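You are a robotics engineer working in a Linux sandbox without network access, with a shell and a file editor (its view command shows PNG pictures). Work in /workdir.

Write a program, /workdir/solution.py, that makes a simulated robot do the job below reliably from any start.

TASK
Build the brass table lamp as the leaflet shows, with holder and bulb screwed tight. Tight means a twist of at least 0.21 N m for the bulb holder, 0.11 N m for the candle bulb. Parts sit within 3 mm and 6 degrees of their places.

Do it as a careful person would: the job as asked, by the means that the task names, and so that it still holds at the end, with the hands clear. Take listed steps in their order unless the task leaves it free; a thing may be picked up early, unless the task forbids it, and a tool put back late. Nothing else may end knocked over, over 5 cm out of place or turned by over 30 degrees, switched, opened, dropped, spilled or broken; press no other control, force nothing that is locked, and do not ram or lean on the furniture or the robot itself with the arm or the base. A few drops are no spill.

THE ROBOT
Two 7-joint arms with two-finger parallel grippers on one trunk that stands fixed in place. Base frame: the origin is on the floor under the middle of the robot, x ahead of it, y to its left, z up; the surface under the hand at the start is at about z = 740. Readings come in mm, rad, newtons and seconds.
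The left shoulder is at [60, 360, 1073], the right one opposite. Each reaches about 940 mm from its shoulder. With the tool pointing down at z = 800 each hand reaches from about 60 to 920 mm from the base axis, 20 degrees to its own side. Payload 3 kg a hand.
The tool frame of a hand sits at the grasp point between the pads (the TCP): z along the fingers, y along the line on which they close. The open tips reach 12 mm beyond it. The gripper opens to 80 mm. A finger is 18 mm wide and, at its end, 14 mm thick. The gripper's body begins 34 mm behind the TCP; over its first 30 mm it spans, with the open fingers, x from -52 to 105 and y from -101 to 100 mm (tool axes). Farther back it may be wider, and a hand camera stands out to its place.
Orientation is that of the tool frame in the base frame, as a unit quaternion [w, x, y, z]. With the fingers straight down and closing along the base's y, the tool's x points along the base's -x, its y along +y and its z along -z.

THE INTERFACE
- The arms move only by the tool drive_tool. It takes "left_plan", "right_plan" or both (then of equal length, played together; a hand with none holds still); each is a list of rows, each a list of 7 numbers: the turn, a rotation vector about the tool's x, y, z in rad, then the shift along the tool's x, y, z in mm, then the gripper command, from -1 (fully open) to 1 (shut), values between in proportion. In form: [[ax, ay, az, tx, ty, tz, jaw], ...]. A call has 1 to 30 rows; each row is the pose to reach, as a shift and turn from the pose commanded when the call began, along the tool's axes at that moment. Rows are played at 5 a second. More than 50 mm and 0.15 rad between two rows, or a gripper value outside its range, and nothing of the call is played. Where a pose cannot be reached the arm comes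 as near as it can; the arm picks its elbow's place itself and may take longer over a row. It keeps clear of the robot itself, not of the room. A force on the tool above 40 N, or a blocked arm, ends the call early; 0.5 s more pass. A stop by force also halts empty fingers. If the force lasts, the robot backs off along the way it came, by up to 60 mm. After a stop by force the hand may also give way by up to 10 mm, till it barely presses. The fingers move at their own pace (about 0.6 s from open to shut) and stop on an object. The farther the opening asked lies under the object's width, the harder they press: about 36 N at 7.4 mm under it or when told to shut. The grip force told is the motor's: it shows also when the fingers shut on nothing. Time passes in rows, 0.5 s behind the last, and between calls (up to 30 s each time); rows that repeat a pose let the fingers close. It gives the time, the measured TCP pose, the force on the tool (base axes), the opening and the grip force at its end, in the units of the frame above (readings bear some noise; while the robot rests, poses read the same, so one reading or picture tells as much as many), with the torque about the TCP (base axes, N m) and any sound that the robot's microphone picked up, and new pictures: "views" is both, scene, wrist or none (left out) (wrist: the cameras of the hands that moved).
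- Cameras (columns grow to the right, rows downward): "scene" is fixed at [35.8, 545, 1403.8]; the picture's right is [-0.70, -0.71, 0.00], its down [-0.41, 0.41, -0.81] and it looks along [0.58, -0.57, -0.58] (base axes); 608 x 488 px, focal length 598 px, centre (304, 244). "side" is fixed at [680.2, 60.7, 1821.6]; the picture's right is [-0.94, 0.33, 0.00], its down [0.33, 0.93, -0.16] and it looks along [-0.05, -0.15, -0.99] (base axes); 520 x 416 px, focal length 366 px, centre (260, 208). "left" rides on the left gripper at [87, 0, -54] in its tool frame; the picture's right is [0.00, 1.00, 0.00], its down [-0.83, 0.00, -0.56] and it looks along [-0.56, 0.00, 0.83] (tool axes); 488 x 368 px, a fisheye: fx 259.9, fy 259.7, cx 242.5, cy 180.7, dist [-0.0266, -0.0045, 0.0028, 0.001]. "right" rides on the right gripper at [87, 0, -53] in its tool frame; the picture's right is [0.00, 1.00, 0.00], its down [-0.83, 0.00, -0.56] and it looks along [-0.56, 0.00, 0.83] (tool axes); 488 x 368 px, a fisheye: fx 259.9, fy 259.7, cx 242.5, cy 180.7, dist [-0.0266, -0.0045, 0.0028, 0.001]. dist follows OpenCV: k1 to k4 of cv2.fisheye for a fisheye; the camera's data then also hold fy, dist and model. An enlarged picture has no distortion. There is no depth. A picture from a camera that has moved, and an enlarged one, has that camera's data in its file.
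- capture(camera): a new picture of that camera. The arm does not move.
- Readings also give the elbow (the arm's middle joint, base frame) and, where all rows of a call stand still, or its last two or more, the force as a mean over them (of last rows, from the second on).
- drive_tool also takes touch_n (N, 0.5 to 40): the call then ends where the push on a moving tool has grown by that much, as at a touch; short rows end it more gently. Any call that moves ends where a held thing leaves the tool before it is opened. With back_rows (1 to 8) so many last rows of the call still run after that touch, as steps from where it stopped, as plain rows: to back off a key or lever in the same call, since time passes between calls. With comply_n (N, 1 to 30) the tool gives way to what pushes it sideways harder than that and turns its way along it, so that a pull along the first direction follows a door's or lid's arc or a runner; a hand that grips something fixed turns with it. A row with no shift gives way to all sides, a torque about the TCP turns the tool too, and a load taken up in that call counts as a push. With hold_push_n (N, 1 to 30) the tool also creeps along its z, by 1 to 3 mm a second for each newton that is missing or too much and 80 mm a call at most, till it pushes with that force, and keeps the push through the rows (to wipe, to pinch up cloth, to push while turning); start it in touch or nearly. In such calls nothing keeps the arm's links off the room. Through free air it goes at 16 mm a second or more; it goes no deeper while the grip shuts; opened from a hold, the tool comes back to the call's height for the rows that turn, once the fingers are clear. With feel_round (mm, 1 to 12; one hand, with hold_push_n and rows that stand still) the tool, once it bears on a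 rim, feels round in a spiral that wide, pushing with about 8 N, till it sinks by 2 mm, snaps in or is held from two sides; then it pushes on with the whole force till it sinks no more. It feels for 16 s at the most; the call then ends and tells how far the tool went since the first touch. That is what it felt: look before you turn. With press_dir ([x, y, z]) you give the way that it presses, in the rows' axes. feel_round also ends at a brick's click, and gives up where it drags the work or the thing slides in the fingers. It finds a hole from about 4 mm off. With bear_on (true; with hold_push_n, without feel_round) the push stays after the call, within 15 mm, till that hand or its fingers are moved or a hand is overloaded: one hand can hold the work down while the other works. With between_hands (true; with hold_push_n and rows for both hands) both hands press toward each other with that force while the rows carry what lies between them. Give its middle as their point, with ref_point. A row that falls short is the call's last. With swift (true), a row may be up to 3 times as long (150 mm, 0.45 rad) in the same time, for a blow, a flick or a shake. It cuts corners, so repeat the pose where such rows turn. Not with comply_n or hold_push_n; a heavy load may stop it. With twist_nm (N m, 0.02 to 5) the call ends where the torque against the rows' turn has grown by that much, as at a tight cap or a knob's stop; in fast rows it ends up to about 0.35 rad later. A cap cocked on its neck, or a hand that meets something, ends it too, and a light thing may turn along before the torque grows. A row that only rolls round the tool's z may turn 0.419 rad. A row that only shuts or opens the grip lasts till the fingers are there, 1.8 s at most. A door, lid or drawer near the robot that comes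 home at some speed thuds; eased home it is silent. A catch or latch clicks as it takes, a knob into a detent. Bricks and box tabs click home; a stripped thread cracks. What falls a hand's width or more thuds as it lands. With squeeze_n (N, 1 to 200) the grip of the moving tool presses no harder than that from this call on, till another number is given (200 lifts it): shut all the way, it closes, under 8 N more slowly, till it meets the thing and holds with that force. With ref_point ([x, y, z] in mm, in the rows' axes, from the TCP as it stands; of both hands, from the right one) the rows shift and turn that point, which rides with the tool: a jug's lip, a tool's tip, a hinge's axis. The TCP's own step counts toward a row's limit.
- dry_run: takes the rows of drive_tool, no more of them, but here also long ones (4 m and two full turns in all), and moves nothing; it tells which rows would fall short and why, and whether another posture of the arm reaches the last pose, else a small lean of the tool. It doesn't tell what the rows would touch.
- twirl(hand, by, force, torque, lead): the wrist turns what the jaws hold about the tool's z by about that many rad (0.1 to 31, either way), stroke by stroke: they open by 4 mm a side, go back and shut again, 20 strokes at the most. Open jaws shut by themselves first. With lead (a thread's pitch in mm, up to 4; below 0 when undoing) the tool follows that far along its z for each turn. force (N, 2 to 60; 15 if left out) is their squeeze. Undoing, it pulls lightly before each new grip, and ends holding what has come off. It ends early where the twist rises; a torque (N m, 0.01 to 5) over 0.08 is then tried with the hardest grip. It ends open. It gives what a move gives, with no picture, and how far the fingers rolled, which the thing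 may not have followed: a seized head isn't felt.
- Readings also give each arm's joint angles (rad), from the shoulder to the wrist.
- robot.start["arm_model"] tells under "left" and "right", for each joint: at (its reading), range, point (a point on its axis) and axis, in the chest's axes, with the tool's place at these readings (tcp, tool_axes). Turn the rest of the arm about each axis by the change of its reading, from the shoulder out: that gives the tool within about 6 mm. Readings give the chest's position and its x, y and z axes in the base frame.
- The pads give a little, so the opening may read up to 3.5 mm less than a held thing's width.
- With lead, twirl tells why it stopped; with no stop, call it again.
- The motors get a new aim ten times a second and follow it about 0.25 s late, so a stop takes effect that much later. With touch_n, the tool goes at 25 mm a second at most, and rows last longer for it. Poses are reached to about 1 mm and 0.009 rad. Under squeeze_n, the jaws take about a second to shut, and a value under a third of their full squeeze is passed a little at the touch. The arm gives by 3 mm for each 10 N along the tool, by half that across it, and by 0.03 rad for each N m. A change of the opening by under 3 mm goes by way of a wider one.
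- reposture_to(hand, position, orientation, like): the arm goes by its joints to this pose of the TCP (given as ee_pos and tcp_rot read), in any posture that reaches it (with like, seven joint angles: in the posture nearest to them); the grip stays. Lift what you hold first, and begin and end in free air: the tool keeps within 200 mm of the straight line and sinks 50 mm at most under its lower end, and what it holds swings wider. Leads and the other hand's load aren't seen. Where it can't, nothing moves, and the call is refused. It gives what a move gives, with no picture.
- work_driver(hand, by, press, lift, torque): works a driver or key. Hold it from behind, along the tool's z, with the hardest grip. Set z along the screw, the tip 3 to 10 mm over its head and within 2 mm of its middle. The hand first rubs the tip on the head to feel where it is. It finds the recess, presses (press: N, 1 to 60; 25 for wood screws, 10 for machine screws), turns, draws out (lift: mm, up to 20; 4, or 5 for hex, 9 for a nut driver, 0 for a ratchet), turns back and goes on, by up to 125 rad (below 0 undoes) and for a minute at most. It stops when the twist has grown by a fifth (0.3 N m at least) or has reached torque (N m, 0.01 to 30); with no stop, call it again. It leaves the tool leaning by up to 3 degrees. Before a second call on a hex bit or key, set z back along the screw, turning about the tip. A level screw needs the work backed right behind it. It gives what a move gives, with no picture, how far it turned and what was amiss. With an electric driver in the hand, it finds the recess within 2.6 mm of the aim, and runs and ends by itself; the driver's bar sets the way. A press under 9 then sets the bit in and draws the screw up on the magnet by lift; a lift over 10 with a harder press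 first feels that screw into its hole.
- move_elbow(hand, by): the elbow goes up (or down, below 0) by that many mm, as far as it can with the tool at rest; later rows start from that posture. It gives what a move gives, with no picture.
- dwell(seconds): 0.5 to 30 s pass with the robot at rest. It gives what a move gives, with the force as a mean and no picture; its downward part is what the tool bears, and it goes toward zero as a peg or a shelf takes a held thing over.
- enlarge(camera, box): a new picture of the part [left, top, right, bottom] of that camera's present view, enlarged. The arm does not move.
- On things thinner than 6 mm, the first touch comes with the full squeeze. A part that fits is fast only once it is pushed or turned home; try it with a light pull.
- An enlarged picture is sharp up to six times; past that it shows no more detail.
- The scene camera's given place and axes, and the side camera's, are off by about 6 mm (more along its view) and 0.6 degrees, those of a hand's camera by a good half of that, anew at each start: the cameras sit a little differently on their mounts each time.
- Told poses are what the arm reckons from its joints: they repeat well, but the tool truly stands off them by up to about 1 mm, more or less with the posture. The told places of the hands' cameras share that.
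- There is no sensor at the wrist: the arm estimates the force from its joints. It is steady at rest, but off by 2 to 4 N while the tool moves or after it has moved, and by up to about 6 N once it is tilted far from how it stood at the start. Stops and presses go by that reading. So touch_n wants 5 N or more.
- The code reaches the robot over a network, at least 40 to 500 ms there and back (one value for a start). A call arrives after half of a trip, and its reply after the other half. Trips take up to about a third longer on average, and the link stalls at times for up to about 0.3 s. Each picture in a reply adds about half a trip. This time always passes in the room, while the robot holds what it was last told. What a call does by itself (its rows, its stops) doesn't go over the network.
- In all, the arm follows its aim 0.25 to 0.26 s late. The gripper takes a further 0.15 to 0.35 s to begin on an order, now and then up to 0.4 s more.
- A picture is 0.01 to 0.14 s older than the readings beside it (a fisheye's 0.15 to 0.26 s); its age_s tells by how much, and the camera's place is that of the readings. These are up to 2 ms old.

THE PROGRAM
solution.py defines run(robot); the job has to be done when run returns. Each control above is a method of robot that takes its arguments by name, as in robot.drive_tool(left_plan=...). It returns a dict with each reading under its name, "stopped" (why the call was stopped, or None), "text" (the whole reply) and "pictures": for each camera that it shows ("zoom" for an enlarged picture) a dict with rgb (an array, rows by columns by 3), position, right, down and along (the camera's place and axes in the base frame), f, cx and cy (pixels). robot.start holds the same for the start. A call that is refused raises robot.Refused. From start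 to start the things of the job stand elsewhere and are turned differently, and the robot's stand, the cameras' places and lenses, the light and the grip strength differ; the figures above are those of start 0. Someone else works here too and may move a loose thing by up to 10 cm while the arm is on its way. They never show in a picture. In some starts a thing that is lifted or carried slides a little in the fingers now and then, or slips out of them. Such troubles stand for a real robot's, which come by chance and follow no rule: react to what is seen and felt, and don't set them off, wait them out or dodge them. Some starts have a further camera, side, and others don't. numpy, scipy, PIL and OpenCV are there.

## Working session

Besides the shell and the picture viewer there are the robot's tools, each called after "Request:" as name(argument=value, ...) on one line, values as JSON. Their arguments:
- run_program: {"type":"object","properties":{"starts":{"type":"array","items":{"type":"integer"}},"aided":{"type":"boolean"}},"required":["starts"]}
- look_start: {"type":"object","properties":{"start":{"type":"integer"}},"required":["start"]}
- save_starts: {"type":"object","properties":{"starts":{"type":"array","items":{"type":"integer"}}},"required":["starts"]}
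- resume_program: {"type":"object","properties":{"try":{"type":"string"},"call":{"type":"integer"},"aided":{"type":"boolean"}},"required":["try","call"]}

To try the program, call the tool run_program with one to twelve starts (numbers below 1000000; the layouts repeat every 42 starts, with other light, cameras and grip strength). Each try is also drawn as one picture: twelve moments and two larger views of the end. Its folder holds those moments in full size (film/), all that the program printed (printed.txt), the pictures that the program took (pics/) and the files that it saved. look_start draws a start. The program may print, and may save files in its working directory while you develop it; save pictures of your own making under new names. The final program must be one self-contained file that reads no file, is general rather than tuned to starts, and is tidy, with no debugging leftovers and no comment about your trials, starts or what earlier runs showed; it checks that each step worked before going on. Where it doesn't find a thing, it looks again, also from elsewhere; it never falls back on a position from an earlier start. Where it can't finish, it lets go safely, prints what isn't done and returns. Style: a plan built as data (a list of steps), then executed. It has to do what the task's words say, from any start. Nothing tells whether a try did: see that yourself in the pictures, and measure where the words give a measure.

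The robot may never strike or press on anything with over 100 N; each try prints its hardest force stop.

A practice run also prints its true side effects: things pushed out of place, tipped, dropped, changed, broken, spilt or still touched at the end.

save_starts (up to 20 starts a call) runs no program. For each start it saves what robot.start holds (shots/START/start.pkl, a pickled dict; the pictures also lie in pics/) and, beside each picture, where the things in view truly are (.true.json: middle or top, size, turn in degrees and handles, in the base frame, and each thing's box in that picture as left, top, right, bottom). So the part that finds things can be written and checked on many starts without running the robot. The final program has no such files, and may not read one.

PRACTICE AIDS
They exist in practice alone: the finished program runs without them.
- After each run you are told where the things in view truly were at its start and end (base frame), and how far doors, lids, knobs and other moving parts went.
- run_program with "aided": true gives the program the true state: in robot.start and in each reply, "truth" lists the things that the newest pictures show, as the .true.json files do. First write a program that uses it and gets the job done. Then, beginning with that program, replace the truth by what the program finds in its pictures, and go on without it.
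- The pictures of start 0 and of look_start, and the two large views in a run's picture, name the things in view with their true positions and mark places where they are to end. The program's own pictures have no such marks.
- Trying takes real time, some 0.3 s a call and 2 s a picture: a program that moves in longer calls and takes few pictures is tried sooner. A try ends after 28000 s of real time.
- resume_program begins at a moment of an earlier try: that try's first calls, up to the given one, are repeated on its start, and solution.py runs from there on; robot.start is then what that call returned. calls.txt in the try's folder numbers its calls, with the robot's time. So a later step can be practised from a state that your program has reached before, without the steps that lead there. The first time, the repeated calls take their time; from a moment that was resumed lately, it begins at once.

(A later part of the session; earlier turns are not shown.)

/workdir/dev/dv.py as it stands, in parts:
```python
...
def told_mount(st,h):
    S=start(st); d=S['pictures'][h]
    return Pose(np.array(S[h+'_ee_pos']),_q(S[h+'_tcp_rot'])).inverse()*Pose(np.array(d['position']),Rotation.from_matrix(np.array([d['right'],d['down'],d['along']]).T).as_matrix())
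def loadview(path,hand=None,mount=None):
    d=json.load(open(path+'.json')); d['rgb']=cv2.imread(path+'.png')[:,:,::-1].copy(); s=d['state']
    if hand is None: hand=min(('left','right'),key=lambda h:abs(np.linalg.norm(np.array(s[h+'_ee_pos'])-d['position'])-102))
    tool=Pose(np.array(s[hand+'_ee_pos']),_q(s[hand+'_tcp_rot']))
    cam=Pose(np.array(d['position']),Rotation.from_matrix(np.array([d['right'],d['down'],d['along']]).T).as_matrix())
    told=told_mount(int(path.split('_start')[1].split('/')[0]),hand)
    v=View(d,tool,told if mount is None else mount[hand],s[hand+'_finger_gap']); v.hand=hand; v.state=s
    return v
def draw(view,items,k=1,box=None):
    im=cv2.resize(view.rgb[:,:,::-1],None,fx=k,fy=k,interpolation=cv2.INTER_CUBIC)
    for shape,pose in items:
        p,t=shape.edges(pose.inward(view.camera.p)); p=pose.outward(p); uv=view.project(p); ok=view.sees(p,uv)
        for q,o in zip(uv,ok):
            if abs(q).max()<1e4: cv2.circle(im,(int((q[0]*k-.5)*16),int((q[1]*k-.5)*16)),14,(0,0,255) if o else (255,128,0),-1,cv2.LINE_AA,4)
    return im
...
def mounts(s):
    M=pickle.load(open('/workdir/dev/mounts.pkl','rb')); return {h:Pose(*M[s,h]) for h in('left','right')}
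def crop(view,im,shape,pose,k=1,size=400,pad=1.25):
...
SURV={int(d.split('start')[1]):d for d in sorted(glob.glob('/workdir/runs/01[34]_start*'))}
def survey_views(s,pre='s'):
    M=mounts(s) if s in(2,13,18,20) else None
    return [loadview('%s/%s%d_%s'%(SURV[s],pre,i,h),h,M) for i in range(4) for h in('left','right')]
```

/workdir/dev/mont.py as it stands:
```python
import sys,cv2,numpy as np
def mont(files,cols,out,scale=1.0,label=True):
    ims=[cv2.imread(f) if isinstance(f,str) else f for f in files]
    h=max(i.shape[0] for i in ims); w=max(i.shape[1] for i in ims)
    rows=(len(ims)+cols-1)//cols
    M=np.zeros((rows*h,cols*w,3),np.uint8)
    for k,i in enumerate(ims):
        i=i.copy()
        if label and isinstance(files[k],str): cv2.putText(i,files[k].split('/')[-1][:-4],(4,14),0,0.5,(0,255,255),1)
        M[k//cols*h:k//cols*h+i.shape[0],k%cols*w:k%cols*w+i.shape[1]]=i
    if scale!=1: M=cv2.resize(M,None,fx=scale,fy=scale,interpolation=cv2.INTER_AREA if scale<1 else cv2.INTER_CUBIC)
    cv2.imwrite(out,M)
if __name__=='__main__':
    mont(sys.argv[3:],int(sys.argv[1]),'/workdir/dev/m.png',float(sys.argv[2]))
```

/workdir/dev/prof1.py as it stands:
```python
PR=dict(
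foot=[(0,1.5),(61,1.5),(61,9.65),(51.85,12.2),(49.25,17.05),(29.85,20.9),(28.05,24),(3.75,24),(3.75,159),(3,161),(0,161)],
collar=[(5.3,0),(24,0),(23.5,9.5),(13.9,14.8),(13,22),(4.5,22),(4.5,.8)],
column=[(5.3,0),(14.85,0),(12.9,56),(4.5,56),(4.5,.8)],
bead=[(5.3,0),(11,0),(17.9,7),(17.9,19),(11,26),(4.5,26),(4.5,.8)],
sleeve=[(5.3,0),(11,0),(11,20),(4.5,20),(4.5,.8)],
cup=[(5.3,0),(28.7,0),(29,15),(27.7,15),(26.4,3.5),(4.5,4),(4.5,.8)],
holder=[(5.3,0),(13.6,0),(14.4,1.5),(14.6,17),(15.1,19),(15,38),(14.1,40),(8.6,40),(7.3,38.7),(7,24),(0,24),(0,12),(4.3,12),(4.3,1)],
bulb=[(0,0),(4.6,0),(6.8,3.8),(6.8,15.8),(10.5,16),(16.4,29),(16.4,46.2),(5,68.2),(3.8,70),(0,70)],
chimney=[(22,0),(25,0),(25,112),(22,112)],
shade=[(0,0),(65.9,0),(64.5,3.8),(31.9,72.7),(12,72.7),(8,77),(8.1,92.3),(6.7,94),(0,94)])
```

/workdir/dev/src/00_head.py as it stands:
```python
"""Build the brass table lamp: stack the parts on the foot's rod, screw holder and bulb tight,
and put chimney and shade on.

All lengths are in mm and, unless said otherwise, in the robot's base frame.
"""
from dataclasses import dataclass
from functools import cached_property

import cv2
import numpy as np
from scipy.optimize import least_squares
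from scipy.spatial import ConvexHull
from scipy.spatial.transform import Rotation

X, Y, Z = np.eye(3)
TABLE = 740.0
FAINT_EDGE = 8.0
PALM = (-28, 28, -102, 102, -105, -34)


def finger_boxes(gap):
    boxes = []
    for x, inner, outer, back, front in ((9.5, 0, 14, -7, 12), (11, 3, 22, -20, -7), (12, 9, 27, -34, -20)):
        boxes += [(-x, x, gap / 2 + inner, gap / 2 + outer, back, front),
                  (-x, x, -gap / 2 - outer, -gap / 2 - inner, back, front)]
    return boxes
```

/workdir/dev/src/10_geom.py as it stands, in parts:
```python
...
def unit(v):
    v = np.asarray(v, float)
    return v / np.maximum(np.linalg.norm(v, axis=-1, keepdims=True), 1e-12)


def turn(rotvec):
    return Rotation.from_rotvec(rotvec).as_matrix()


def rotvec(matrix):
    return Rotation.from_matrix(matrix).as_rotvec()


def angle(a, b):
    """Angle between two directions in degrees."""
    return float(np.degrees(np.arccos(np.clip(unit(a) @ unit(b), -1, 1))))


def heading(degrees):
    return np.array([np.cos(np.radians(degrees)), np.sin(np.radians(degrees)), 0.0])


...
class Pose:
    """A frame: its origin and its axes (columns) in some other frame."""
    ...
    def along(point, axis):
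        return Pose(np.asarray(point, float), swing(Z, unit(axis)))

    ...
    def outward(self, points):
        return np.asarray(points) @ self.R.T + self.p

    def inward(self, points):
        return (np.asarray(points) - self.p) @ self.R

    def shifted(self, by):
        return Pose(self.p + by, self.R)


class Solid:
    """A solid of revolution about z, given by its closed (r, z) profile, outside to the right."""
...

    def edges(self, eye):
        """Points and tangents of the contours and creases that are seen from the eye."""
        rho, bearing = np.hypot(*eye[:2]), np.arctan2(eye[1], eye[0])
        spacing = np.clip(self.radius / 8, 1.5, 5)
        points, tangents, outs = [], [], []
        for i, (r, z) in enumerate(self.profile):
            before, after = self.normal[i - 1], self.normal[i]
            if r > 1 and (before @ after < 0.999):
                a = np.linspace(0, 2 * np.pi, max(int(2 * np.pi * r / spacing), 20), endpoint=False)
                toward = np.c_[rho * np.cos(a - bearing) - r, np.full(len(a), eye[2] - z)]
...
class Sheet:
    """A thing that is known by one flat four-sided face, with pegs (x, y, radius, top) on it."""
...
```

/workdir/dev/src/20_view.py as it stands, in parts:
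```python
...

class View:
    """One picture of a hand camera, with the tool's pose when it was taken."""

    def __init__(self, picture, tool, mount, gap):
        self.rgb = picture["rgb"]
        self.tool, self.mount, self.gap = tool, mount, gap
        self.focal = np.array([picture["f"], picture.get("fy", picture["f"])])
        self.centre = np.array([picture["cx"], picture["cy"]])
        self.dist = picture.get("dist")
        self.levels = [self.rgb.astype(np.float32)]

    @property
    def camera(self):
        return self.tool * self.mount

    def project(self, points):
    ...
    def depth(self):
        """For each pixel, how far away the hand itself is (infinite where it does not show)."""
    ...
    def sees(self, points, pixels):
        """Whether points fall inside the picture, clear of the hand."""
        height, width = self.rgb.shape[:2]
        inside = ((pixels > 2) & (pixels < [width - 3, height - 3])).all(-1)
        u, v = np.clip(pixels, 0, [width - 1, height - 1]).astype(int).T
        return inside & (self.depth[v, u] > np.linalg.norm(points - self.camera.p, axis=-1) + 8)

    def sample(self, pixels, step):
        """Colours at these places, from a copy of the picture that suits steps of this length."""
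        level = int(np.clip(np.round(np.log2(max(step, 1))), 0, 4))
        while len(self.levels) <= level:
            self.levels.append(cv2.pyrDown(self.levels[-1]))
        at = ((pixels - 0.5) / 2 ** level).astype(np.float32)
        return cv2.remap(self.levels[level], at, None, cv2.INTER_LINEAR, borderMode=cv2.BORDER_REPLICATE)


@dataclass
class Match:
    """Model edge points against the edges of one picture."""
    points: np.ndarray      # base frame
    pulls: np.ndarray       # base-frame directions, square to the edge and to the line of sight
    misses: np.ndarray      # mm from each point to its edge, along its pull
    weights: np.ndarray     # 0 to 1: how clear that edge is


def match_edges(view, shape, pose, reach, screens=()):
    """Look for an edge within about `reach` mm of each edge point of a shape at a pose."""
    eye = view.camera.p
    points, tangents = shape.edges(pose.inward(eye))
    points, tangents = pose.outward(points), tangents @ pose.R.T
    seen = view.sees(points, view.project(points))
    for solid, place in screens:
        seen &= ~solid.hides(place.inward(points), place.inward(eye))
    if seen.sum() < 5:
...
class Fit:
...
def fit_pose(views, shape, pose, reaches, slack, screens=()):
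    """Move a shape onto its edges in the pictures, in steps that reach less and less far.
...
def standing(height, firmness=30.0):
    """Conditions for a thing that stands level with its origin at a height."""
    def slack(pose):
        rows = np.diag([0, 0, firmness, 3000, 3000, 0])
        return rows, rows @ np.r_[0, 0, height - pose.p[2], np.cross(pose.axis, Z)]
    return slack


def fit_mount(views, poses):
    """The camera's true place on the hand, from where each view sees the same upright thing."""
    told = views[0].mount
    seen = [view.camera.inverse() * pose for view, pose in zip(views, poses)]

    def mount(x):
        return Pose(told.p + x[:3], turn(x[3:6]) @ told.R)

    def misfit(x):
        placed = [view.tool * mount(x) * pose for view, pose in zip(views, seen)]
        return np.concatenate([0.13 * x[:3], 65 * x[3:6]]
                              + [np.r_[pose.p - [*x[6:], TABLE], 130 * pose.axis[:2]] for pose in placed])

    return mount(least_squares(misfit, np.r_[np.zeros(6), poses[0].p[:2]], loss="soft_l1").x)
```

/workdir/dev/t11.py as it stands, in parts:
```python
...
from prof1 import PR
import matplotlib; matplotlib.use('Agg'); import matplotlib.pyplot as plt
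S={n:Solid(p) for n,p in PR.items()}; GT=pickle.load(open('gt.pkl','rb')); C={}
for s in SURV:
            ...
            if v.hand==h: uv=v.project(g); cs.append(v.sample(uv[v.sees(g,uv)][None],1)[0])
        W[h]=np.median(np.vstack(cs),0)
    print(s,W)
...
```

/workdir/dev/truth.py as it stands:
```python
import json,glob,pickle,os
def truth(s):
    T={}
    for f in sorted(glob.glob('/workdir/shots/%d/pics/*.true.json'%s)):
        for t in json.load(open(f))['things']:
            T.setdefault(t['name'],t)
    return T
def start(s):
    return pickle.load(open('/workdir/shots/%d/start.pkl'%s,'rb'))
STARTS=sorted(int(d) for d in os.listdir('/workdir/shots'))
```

```bash
cd /workdir/dev; python3 - <<'EOF'
s=open('t11.py').read()
s=s.replace("import matplotlib; matplotlib.use('Agg'); import matplotlib.pyplot as plt\n","")
s=s[:s.index('fig,ax')]+'''
im=np.full((800,1900,3),255,np.uint8)
for n,col in dict(table=(128,128,128),wood=(120,170,210),foot=(0,215,255),collar=(0,140,255),cup=(0,255,200),column=(0,160,0),bead=(255,255,0),bulb=(255,0,0),sleeve=(30,30,140),holder=(0,0,0),chimney=(0,0,255),shade=(255,0,255)).items():
    a=np.vstack(C[n]); print(n,np.percentile(a,[10,50,90],axis=0).T.astype(float).round(2).tolist()); a=a[np.random.choice(len(a),1200)]
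    for k,(i,j) in enumerate(((0,1),(1,2),(0,2))):
        for q in a: cv2.circle(im,(int(320+630*k+q[i]*280+(100 if i==1 else 0)),int(300-q[j]*(280 if j<2 else 220))),1,col,-1)
cv2.imwrite('m.png',im)
'''
open('t11.py','w').write(s)
EOF
export OMP_NUM_THREADS=1 OPENBLAS_NUM_THREADS=1; time python3 t11.py
```

```text
13 {'left': array([108.8 , 101.76,  88.59], dtype=float32), 'right': array([97.5 , 95.07, 84.5 ], dtype=float32)}
18 {'left': array([106.  , 101.33,  89.81], dtype=float32), 'right': array([94.16, 89.78, 76.8 ], dtype=float32)}
2 {'left': array([109.75, 104.21,  90.59], dtype=float32), 'right': array([101.23,  97.66,  85.05], dtype=float32)}
20 {'left': array([106.  , 104.69,  92.22], dtype=float32), 'right': array([118.31, 113.83, 100.61], dtype=float32)}
0 {'left': array([101.69, 101.98,  95.58], dtype=float32), 'right': array([109.04, 106.2 ,  94.76], dtype=float32)}
15 {'left': array([99.75, 94.88, 80.28], dtype=float32), 'right': array([102.86,  97.75,  83.87], dtype=float32)}
16 {'left': array([ 99.97, 100.26,  90.  ], dtype=float32), 'right': array([103.5 , 102.94,  93.59], dtype=float32)}
22 {'left': array([115.77, 108.34,  96.98], dtype=float32), 'right': array([113.88, 104.81,  89.01], dtype=float32)}
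26 {'left': array([111.15, 104.97,  91.38], dtype=float32), 'right': array([101.22,  97.75,  87.13], dtype=float32)}
31 {'left': array([100.  ,  94.  ,  81.88], dtype=float32), 'right': array([107. , 105.9,  92. ], dtype=float32)}
36 {'left': array([103.54, 100.25,  90.56], dtype=float32), 'right': array([117.97, 113.  , 100.  ], dtype=float32)}
37 {'left': array([107.53, 101.54,  91.56], dtype=float32), 'right': array([98.91, 93.69, 84.3 ], dtype=float32)}
4 {'left': array([110.23, 111.43, 105.05], dtype=float32), 'right': array([111.67, 111.31,  97.35], dtype=float32)}
41 {'left': array([104.03, 103.6 ,  93.49], dtype=float32), 'right': array([92.34, 89.79, 81.54], dtype=float32)}Traceback (most recent call last):
  File "/workdir/dev/t11.py", line 20, in <module>
    t=TT[b]; q=Pose(np.array(t['centre']),turn(Z*np.radians(t['yaw']))).inward(P); lab[(abs(q[...,0])<t['size'][0]/2)&(abs(q[...,1])<t['size'][1]/2)]=1
      ~~^^^
KeyError: 'parts board'

real	0m4.664s
user	0m4.353s
sys	0m0.279s
```

View /workdir/dev/m.png

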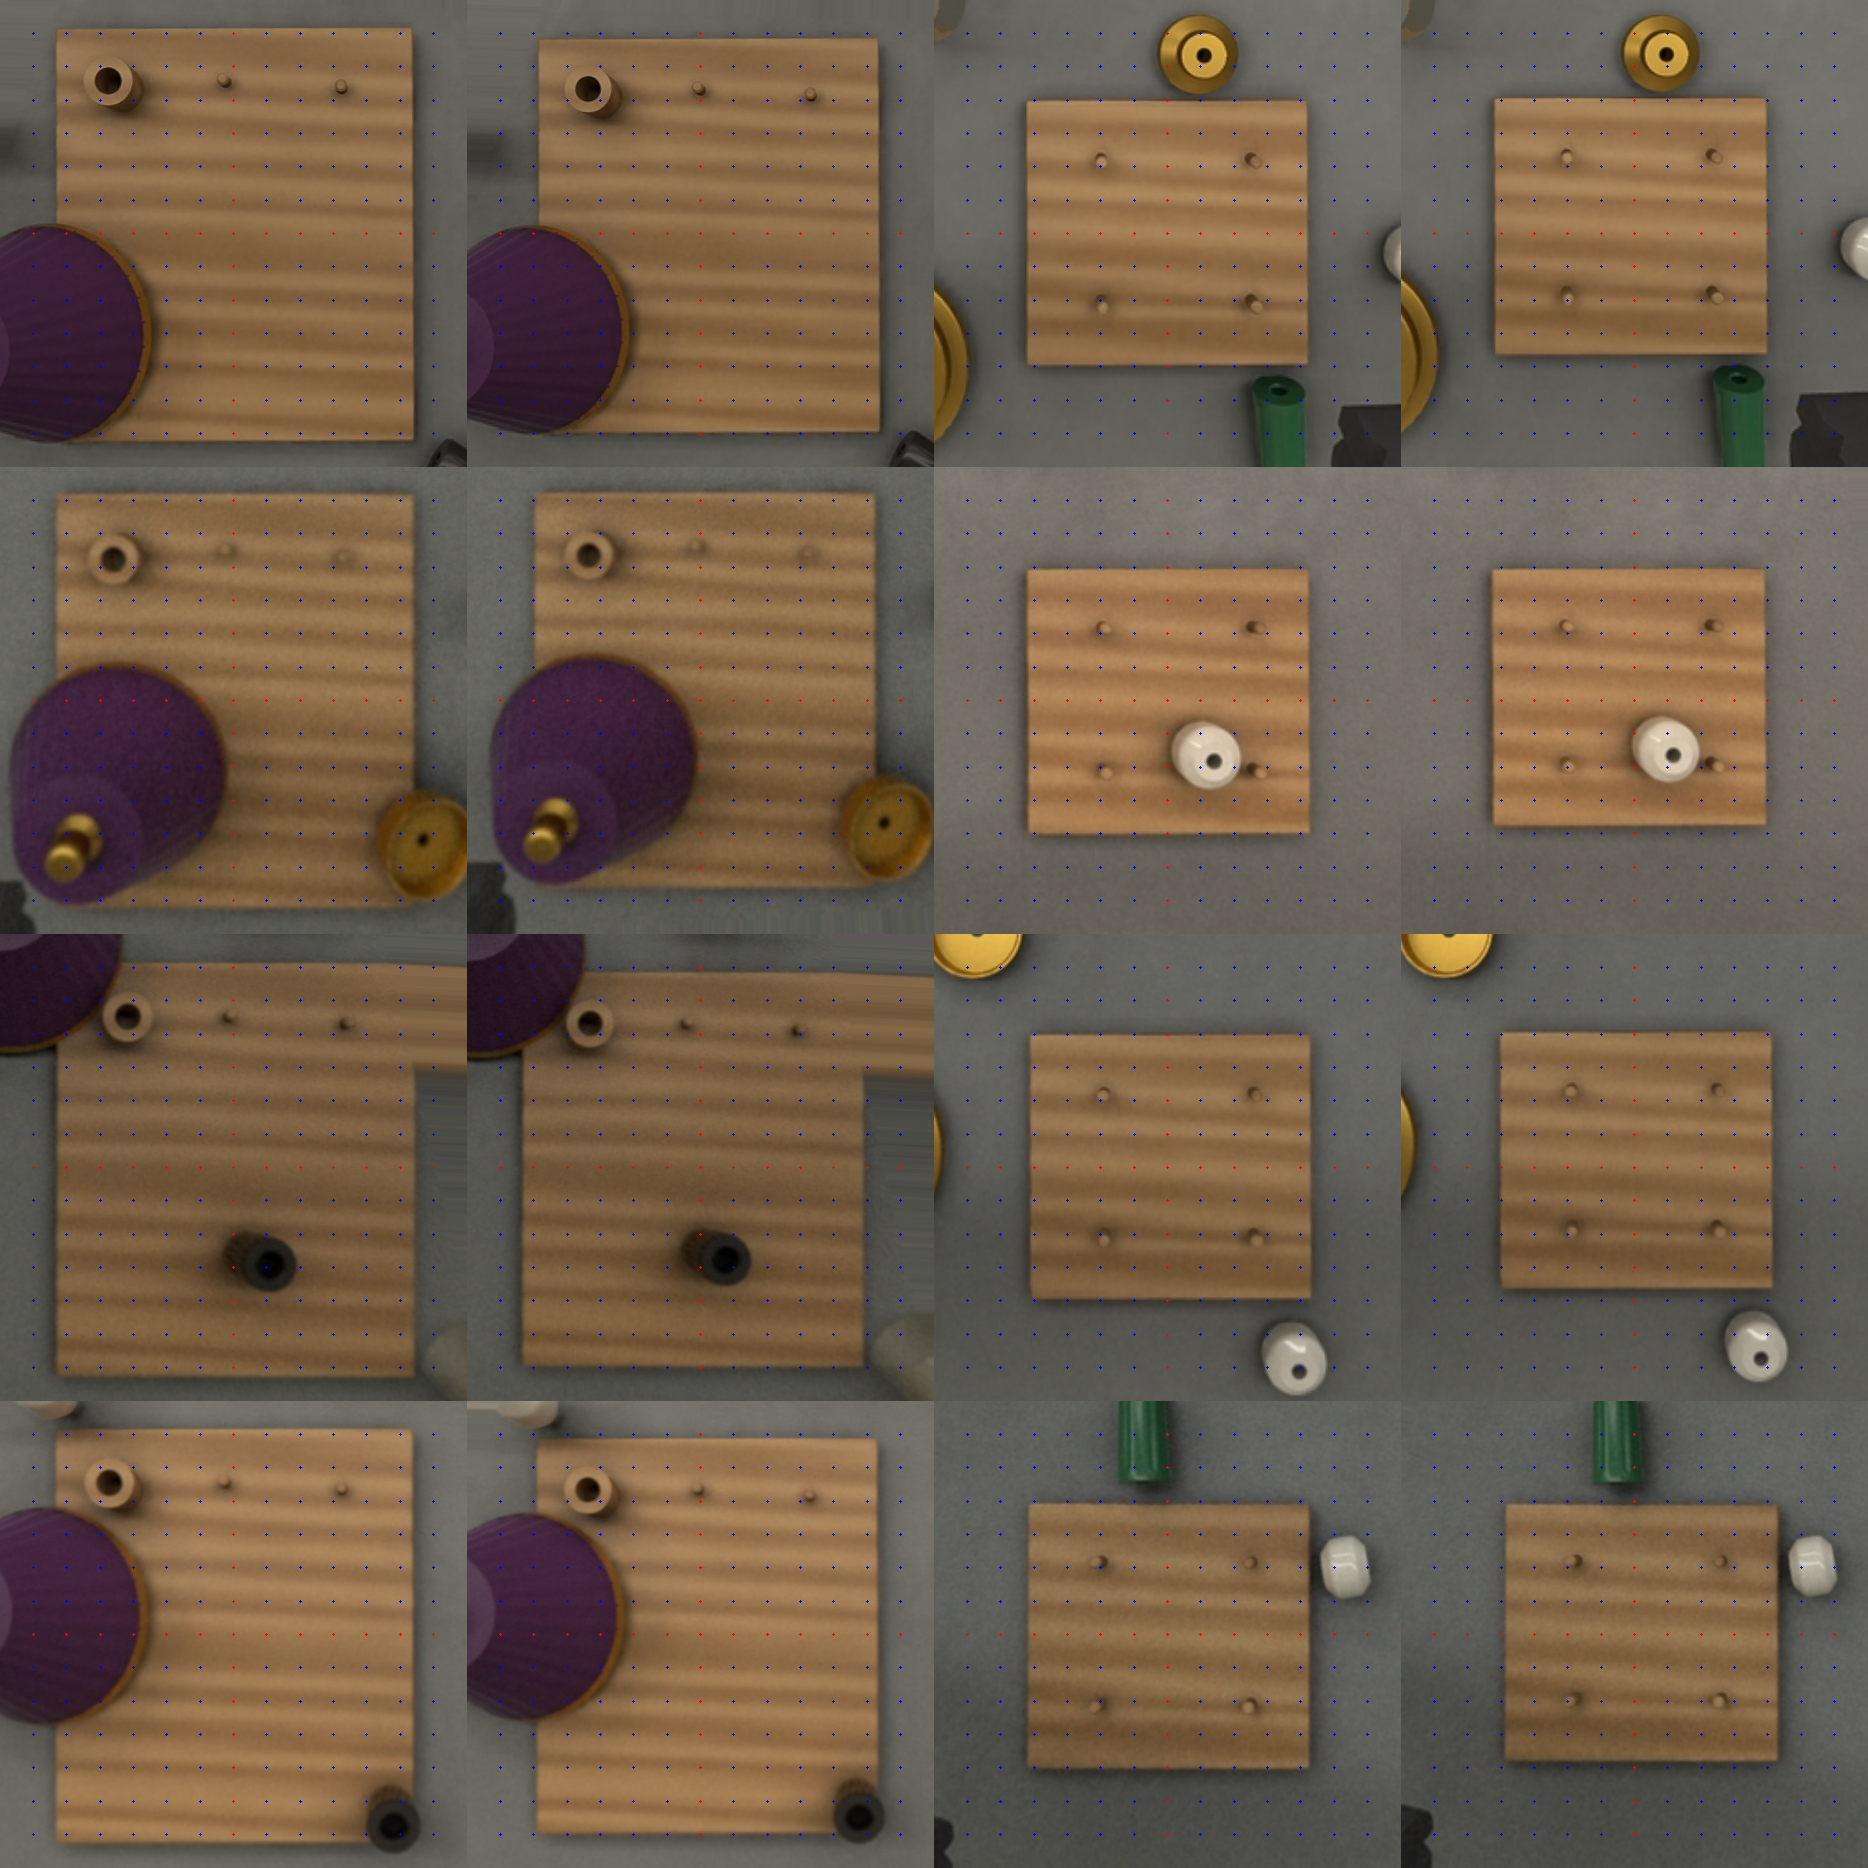

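```bash
cd /workdir/dev; sed -i "s/            t=TT\[b\]; q=/            if b not in TT: continue\n            t=TT[b]; q=/; s/W\[h\]=np.median(np.vstack(cs),0)/cs=np.vstack(cs); sat=np.ptp(cs,axis=1)\/(cs.max(1)+1); W[h]=np.median(cs[sat<np.median(sat)+.03],0)/; /print(s,W)/d" t11.py; export OMP_NUM_THREADS=1 OPENBLAS_NUM_THREADS=1; time python3 t11.py && python3 mont.py 1 .8 m.png
```

```text
table [[-0.01, -0.0, 0.01], [-0.01, 0.0, 0.01], [-0.14, 0.01, 0.1]]
wood [[0.22, 0.25, 0.28], [-0.38, -0.32, -0.28], [-0.15, 0.03, 0.17]]
foot [[0.19, 0.24, 0.28], [-0.98, -0.81, -0.69], [-0.37, 0.07, 0.57]]
collar [[0.2, 0.25, 0.29], [-1.07, -0.8, -0.65], [-0.49, -0.17, 0.39]]
cup [[0.18, 0.23, 0.36], [-1.1, -0.78, -0.66], [-0.49, 0.25, 0.6]]
column [[-0.69, -0.52, -0.21], [-0.45, -0.35, -0.17], [-0.8, -0.46, -0.1]]
bead [[0.02, 0.03, 0.05], [-0.08, -0.05, -0.02], [0.09, 0.45, 0.62]]
bulb [[0.02, 0.04, 0.07], [-0.09, -0.05, -0.03], [0.06, 0.34, 0.54]]
sleeve [[0.15, 0.26, 0.35], [-0.32, -0.19, -0.07], [-1.34, -0.73, -0.32]]
holder [[0.01, 0.05, 0.2], [-0.23, -0.04, 0.02], [-1.79, -1.16, -0.4]]
chimney [[0.03, 0.05, 0.11], [-0.18, -0.12, -0.08], [-0.31, -0.13, 0.17]]
shade [[0.32, 0.51, 0.59], [0.18, 0.49, 0.59], [-1.27, -1.06, -0.67]]
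real	0m6.334s
user	0m5.773s
sys	0m0.544s
```

View /workdir/dev/m.png

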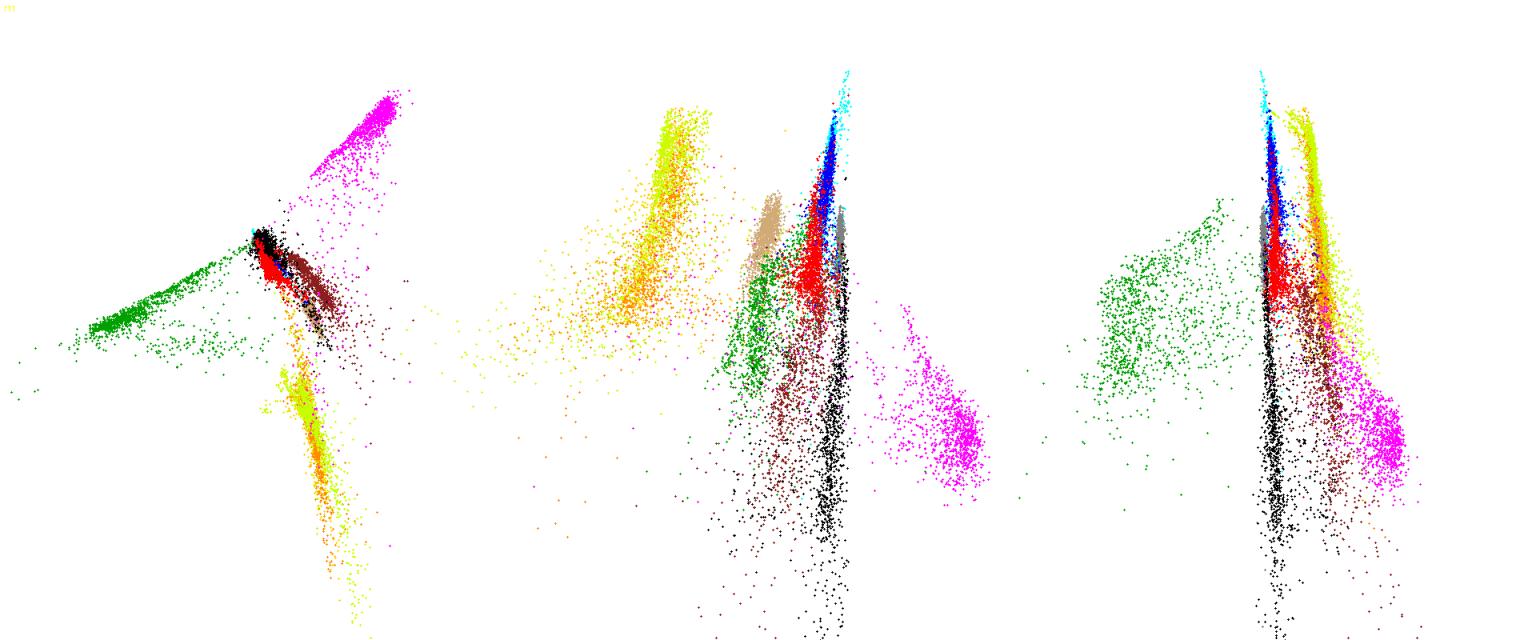

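```bash
cd /workdir/dev
python3 - <<'EOF'
s=open('src/20_view.py').read()
s=s.replace('''class View:
    """One picture of a hand camera, with the tool's pose when it was taken."""

    def __init__(self, picture, tool, mount, gap):
        self.rgb = picture["rgb"]
        self.tool, self.mount, self.gap = tool, mount, gap
''','''@dataclass
class Camera:
    mount: Pose                 # its place in the tool's frame
    grey: np.ndarray = None     # the colour in which it shows the table


class View:
    """One picture of a hand camera, with the tool's pose when it was taken."""

    def __init__(self, picture, source, tool, gap):
        self.rgb = picture["rgb"]
        self.source, self.tool, self.gap = source, tool, gap
''').replace("return self.tool * self.mount\n","return self.tool * self.source.mount\n").replace("told = views[0].mount","told = views[0].source.mount")
s=s.replace('''        return cv2.remap(self.levels[level], at, None, cv2.INTER_LINEAR, borderMode=cv2.BORDER_REPLICATE)
''','''        return cv2.remap(self.levels[level], at, None, cv2.INTER_LINEAR, borderMode=cv2.BORDER_REPLICATE)

    @cached_property
    def colours(self):
        """For each colour, how likely each pixel is to show it."""
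        smooth = cv2.GaussianBlur(self.levels[0], (0, 0), 0.8 if self.dist else 1.5)
        red, green, blue = np.moveaxis(np.log((smooth + 4) / (self.source.grey + 4)), -1, 0)
        tint = np.stack([red - green, blue - green, green], -1)
        odds = {name: (1 + (((tint - mean) / spread) ** 2).sum(-1) / 5) ** -4 / np.prod(spread)
                for name, (mean, spread) in COLOURS.items()}
        total = sum(odds.values())
        return {name: (odd / total).astype(np.float32) for name, odd in odds.items()}

    def shows(self, colour, points):
        """Per point: evidence for the colour (-1 to 1), and whether the point is in sight (0 to 1)."""
        at = (self.project(points) - 0.5).astype(np.float32)
        clear = np.isinf(self.depth).astype(np.float32)
        return [cv2.remap(layer, at, None, cv2.INTER_LINEAR)
                for layer in (clear * (2 * self.colours[colour] - 1), clear)]
''')
open('src/20_view.py','w').write(s)
s=open('dv.py').read()
s=s.replace("""    told=told_mount(int(path.split('_start')[1].split('/')[0]),hand)
    v=View(d,tool,told if mount is None else mount[hand],s[hand+'_finger_gap'])""","""    told=told_mount(int(path.split('_start')[1].split('/')[0]),hand)
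    v=View(d,Camera(told) if mount is None else mount[hand],tool,s[hand+'_finger_gap'])""")
s=s.replace("return {h:Pose(*M[s,h]) for h in('left','right')}","return {h:Camera(Pose(*M[s,h]) if (s,h) in M else told_mount(s,h)) for h in('left','right')}")
s=s.replace("""    M=mounts(s) if s in(2,13,18,20) else None
    return [loadview('%s/%s%d_%s'%(SURV[s],pre,i,h),h,M) for i in range(4) for h in('left','right')]""","""    M=mounts(s); vs=[loadview('%s/%s%d_%s'%(SURV[s],pre,i,h),h,M) for i in range(4) for h in('left','right')]
    for h in M: M[h].grey=table_grey([v for v in vs if v.hand==h])
    return vs""")
open('dv.py','w').write(s)
s=open('src/00_head.py').read()
s=s.replace('''PALM =''','''WORKTOP = (200, 1000, -600, 600)    # x and y bounds of the search for things

# Mean and spread of log(red / green), log(blue / green) and log(green), against the table's grey.
COLOURS = {
    "grey": ((0.00, 0.00, -0.08), (0.020, 0.020, 0.20)),
    "wood": ((0.25, -0.32, 0.00), (0.040, 0.050, 0.18)),
    "brass": ((0.25, -0.85, 0.05), (0.060, 0.200, 0.45)),
    "green": ((-0.45, -0.32, -0.45), (0.180, 0.100, 0.30)),
    "white": ((0.035, -0.05, 0.42), (0.025, 0.030, 0.18)),
    "brown": ((0.27, -0.20, -0.75), (0.070, 0.090, 0.35)),
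    "black": ((0.06, -0.06, -1.25), (0.070, 0.090, 0.40)),
    "glass": ((0.06, -0.13, -0.08), (0.035, 0.040, 0.20)),
    "purple": ((0.48, 0.45, -1.00), (0.120, 0.160, 0.25)),
}

PALM =''')
open('src/00_head.py','w').write(s)
s=open('src/10_geom.py').read()
s=s.replace('''    def edges(self, eye):
        """Points and tangents of the contours''','''    def resting(self, axis, place, floor):
        """The pose with this axis, the middle over a place and the lowest point on a floor."""
        origin = np.asarray(place) - axis * self.height / 2
        return Pose.along([*origin[:2], floor + self.depth(axis)], axis)

    def stances(self, place):
        """The ways in which it may stand or lie at a place, on the table or on a board."""
        rise = np.roll(self.hull, -1, 0) - self.hull
        dr, dz = rise[rise[:, 1].argmax()]
        axes = [Z, -Z] + [unit(heading(yaw) * dz + Z * dr) for yaw in range(0, 360, 15)]
        return [self.resting(axis, place, TABLE + BOARD / 2) for axis in axes]

    def edges(self, eye):
        """Points and tangents of the contours''')
s=s.replace('''    def edges(self, eye):
        run = np.roll(self.corners''','''    def stances(self, place):
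        turns = [turn(Z * np.radians(yaw)) for yaw in range(-42, 43, 6)]
        return [Pose(np.r_[(place - R @ self.middle)[:2], TABLE], R) for R in turns]

    def edges(self, eye):
        run = np.roll(self.corners''')
open('src/10_geom.py','w').write(s)
s=open('src/00_head.py').read().replace("TABLE = 740.0\n","TABLE = 740.0\nBOARD = 10.0\n"); open('src/00_head.py','w').write(s)
EOF
cat > src/15_things.py <<'EOF'
# --------------------------------------------------------------------------- the things

@dataclass(frozen=True, eq=False)
class Thing:
    name: str
    colour: str
    shape: object


def ring(*outside):
    """A solid with the bore for the rod, which is chamfered at its lower end."""
    return Solid([(5.3, 0), *outside, (4.5, outside[-1][1]), (4.5, 0.8)])


def board(x, y, *pegs):
    return Sheet([(-x, -y, BOARD), (x, -y, BOARD), (x, y, BOARD), (-x, y, BOARD)], pegs)


FOOT = Thing("foot", "brass", Solid([
    (0, 1.5), (61, 1.5), (61, 9.65), (51.85, 12.2), (49.25, 17.05), (29.85, 20.9), (28.05, 24),
    (3.75, 24), (3.75, 159), (3, 161), (0, 161)]))
COLLAR = Thing("collar", "brass", ring((24, 0), (23.5, 9.5), (13.9, 14.8), (13, 22)))
COLUMN = Thing("column", "green", ring((14.85, 0), (12.9, 56)))
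BEAD = Thing("bead", "white", ring((11, 0), (17.9, 7), (17.9, 19), (11, 26)))
SLEEVE = Thing("sleeve", "brown", ring((11, 0), (11, 20)))
CUP = Thing("cup", "brass", ring((28.7, 0), (29, 15), (27.7, 15), (26.4, 4)))
HOLDER = Thing("bulb holder", "black", Solid([
    (5.3, 0), (13.6, 0), (14.4, 1.5), (14.6, 17), (15.1, 19), (15, 38), (14.1, 40), (8.6, 40),
    (7.3, 38.7), (7, 24), (0, 24), (0, 12), (4.3, 12), (4.3, 1)]))
BULB = Thing("bulb", "white", Solid([
    (0, 0), (4.6, 0), (6.8, 3.8), (6.8, 15.8), (10.5, 16), (16.4, 29), (16.4, 46.2), (5, 68.2),
    (3.8, 70), (0, 70)]))
CHIMNEY = Thing("chimney", "glass", Solid([(22, 0), (25, 0), (25, 112), (22, 112)]))
SHADE = Thing("shade", "purple", Solid([
    (0, 0), (65.9, 0), (64.5, 3.8), (31.9, 72.7), (12, 72.7), (8, 77), (8.1, 92.3), (6.7, 94), (0, 94)]))
LEAFLET = Thing("leaflet", "white", Sheet([(0, -210, 0), (193, -210, 265), (193, 210, 265), (0, 210, 0)]))
PARTS_BOARD = Thing("parts board", "wood", board(
    123.5, 107, (-87, -67.5, 14, 28), (-87, -1, 4, 22), (-83.5, 66, 4, 22)))
PEG_BOARD = Thing("peg board", "wood", board(79, 84, *[(x, y, 4, 22) for x in (-45, 40) for y in (-40, 50)]))


EOF
cat > src/30_find.py <<'EOF'


# --------------------------------------------------------------------------- finding things

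def level_grid(xs, ys, z):
    return np.stack(np.meshgrid(xs, ys, [z], indexing="ij"), -1)[:, :, 0]


def table_grey(views):
    """The colour of the bare table: that of the paler half of the worktop's middle."""
    points = level_grid(np.arange(250, 800, 10.0), np.arange(-500, 500, 10.0), TABLE).reshape(-1, 3)
    colours = np.vstack([view.sample(view.project(points)[None], 1)[0][view.sees(points, view.project(points))]
                         for view in views])
    saturation = np.ptp(colours, axis=1) / (colours.max(1) + 1)
    return np.median(colours[saturation < np.median(saturation) + 0.03], axis=0)


def colour_spots(views, thing, allowed, count):
    """Places on the worktop where a patch of the thing's colour and rough size shows."""
    step, size = 4.0, thing.shape.radius / 4.0
    grid = level_grid(np.arange(*WORKTOP[:2], step), np.arange(*WORKTOP[2:], step),
                      TABLE + min(thing.shape.middle[2], 35))
    evidence, sight = np.sum([view.shows(thing.colour, grid) for view in views], axis=0)
    share = (evidence + sight) / (2 * sight + 0.5)
    patch = cv2.GaussianBlur(share, (0, 0), 0.4 * size) - 0.7 * cv2.GaussianBlur(share, (0, 0), 1.2 * size)
    patch *= allowed(grid)
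    spots = []
    while len(spots) < count and patch.max() > 0.05:
        spots.append(grid[np.unravel_index(patch.argmax(), patch.shape)])
        patch[np.linalg.norm(grid - spots[-1], axis=-1) < thing.shape.radius + 10] = 0
    return spots


def match_outline(views, thing, poses, span):
    """Slide each pose by up to `span` mm to where the thing's outline holds its colour best.

    The fits come best first; a score of 1 means that colour throughout and none of it around.
    """
    shape = thing.shape
    step = float(np.clip(shape.radius / 14, 1, 6))
    slide, half = int(span / step), int((1.3 * shape.radius + 0.7 * shape.height) / step) + 4
    centre = np.mean([pose.outward(shape.middle) for pose in poses], axis=0)
    ticks = np.arange(-slide - half, slide + half + 1) * step
    grid = level_grid(centre[0] + ticks, centre[1] + ticks, centre[2])
    layers = [(view.camera.p, *view.shows(thing.colour, grid)) for view in views]
    fits = []
    for pose in poses:
        corners = pose.outward(shape.corners)
        scores, weight = np.zeros((2 * slide + 1,) * 2), 0.1
        for eye, evidence, sight in layers:
            cast = eye + (corners - eye) * (centre[2] - eye[2]) / np.minimum(corners[:, 2:] - eye[2], -20)
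            outline = cv2.convexHull(((cast - centre)[:, 1::-1] / step + half).astype(np.float32))
            inside = np.zeros((2 * half + 1,) * 2, np.float32)
            cv2.fillConvexPoly(inside, np.round(outline * 16).astype(np.int32), 1, shift=4)
            around = cv2.dilate(inside, cv2.getStructuringElement(cv2.MORPH_ELLIPSE, (7, 7))) - inside
            kernel = inside / (inside.sum() + 1) - around / (around.sum() + 1)
            seen = (np.abs(kernel) * sight[slide:len(ticks) - slide, slide:len(ticks) - slide]).sum()
            if seen > 0.4:
                scores += cv2.matchTemplate(evidence, kernel, cv2.TM_CCORR)
                weight += seen
        best = np.unravel_index(scores.argmax(), scores.shape)
        fits.append(Fit(pose.shifted(np.r_[(np.array(best) - slide) * step, 0]), scores.max() / weight))
    return sorted(fits, key=lambda fit: -fit.score)


def sightings(views, thing, allowed):
    """Likely poses of a thing anywhere on the worktop, best first."""
    fits = []
    for spot in colour_spots(views, thing, allowed, 4):
        fit = match_outline(views, thing, thing.shape.stances(spot), 15 + 0.6 * thing.shape.radius)[0]
        again = thing.shape.stances(fit.pose.outward(thing.shape.middle))
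        fits.append(match_outline(views, thing, again, 6 + 0.15 * thing.shape.radius)[0])
    return sorted(fits, key=lambda fit: -fit.score)
EOF
cat > t12.py <<'EOF'
from dv import *
GT=pickle.load(open('gt.pkl','rb'))
PARTS=[FOOT,COLLAR,COLUMN,BEAD,SLEEVE,CUP,HOLDER,BULB,CHIMNEY,SHADE]
for s in map(int,sys.argv[1:]):
    vs=survey_views(s); t0=time.time(); T=truth(s); out=[]; items=[]
    for th in [LEAFLET,PARTS_BOARD,PEG_BOARD]:
        fs=sightings(vs,th,lambda g:1); f=fit_pose(vs,th.shape,fs[0].pose,[20,15,12,9,6,4,3,2,2],standing(TABLE)); items.append((th.shape,f.pose))
        if th is LEAFLET: L=f.pose
        print(s,th.name,[round(x.score,2) for x in fs],f.pose.p.round(),round(np.degrees(rotvec(f.pose.R))[2]-90),round(f.score,2),T.get(th.name,{}).get('centre'),T.get(th.name,{}).get('yaw'))
    def allowed(g):
        q=L.inward(g); return ~((q[...,0]>0)&(abs(q[...,1])<215+.5*q[...,0]))
    for th in PARTS:
        fs=sightings(vs,th,allowed); g=Pose(*GT[s][th.name.split()[-1]]); m=th.shape.middle
        out.append(th.name+' '+' '.join('%.2f%s'%(f.score,'(%.0f,%.0f)'%(np.linalg.norm((f.pose.outward(m)-g.outward(m))[:2]),angle(f.pose.axis,g.axis)) if np.linalg.norm(f.pose.outward(m)-g.outward(m))<25 else '') for f in fs[:3]))
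        items.append((th.shape,fs[0].pose))
    print('   ','; '.join(out),round(time.time()-t0))
mont([draw(v,items) for v in vs],4,'m.png')
EOF
export OMP_NUM_THREADS=1 OPENBLAS_NUM_THREADS=1; time python3 t12.py 2 22
```

```text
2 leaflet [np.float64(0.64), np.float64(0.56), np.float64(0.5)] [850.  66. 740.] -96 0.67 None None
2 parts board [np.float64(0.79), np.float64(0.78), np.float64(0.62), np.float64(0.53)] [ 629. -225.  740.] -88 0.78 [629.0, -225.0, 754.0] -88.0
2 peg board [np.float64(0.89), np.float64(0.57), np.float64(0.56), np.float64(0.42)] [600. 199. 740.] -90 0.92 [600.0, 200.0, 751.0] -90.0
    foot 0.59(4,0) 0.38 0.20; collar 0.74(2,0) 0.45 0.29; column 0.56(2,9) 0.56(2,9) 0.56(2,9); bead 0.66(1,0) 0.44 0.41; sleeve 0.26(3,0) 0.14 0.13; cup 0.77(2,180) 0.55 0.28; bulb holder 0.39 0.35(3,10) 0.35(2,10); bulb 0.64(1,180) 0.49 0.40; chimney 0.70(1,0) 0.70(1,0) 0.55(15,0); shade 0.78(5,8) 0.77(6,8) 0.68(16,8) 10
22 leaflet [np.float64(0.62), np.float64(0.58), np.float64(0.57), np.float64(0.55)] [856.  28. 740.] -79 0.62 None None
22 parts board [np.float64(0.79), np.float64(0.76), np.float64(0.75), np.float64(0.49)] [ 655. -210.  740.] -89 0.71 [657.0, -208.0, 754.0] -89.0
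22 peg board [np.float64(0.73), np.float64(0.46), np.float64(0.42), np.float64(0.41)] [600. 237. 740.] -97 0.86 [603.0, 239.0, 751.0] -97.0
    foot 0.53(4,0) 0.52(4,0) 0.17; collar 0.56(5,0) 0.42 0.24; column 0.66(2,0) 0.66(2,0) 0.14; bead 0.48(5,0) 0.38 0.22; sleeve 0.29(6,0) 0.14 0.08; cup 0.66(3,180) 0.46 0.28; bulb holder 0.61 0.29(1,90) 0.29(1,90); bulb 0.50(7,180) 0.31 0.29; chimney 0.36(7,175) 0.35(9,175) 0.35(8,175); shade 0.79(2,6) 0.78(3,6) 0.53 10
real	0m20.923s
user	0m20.731s
sys	0m0.100s
```

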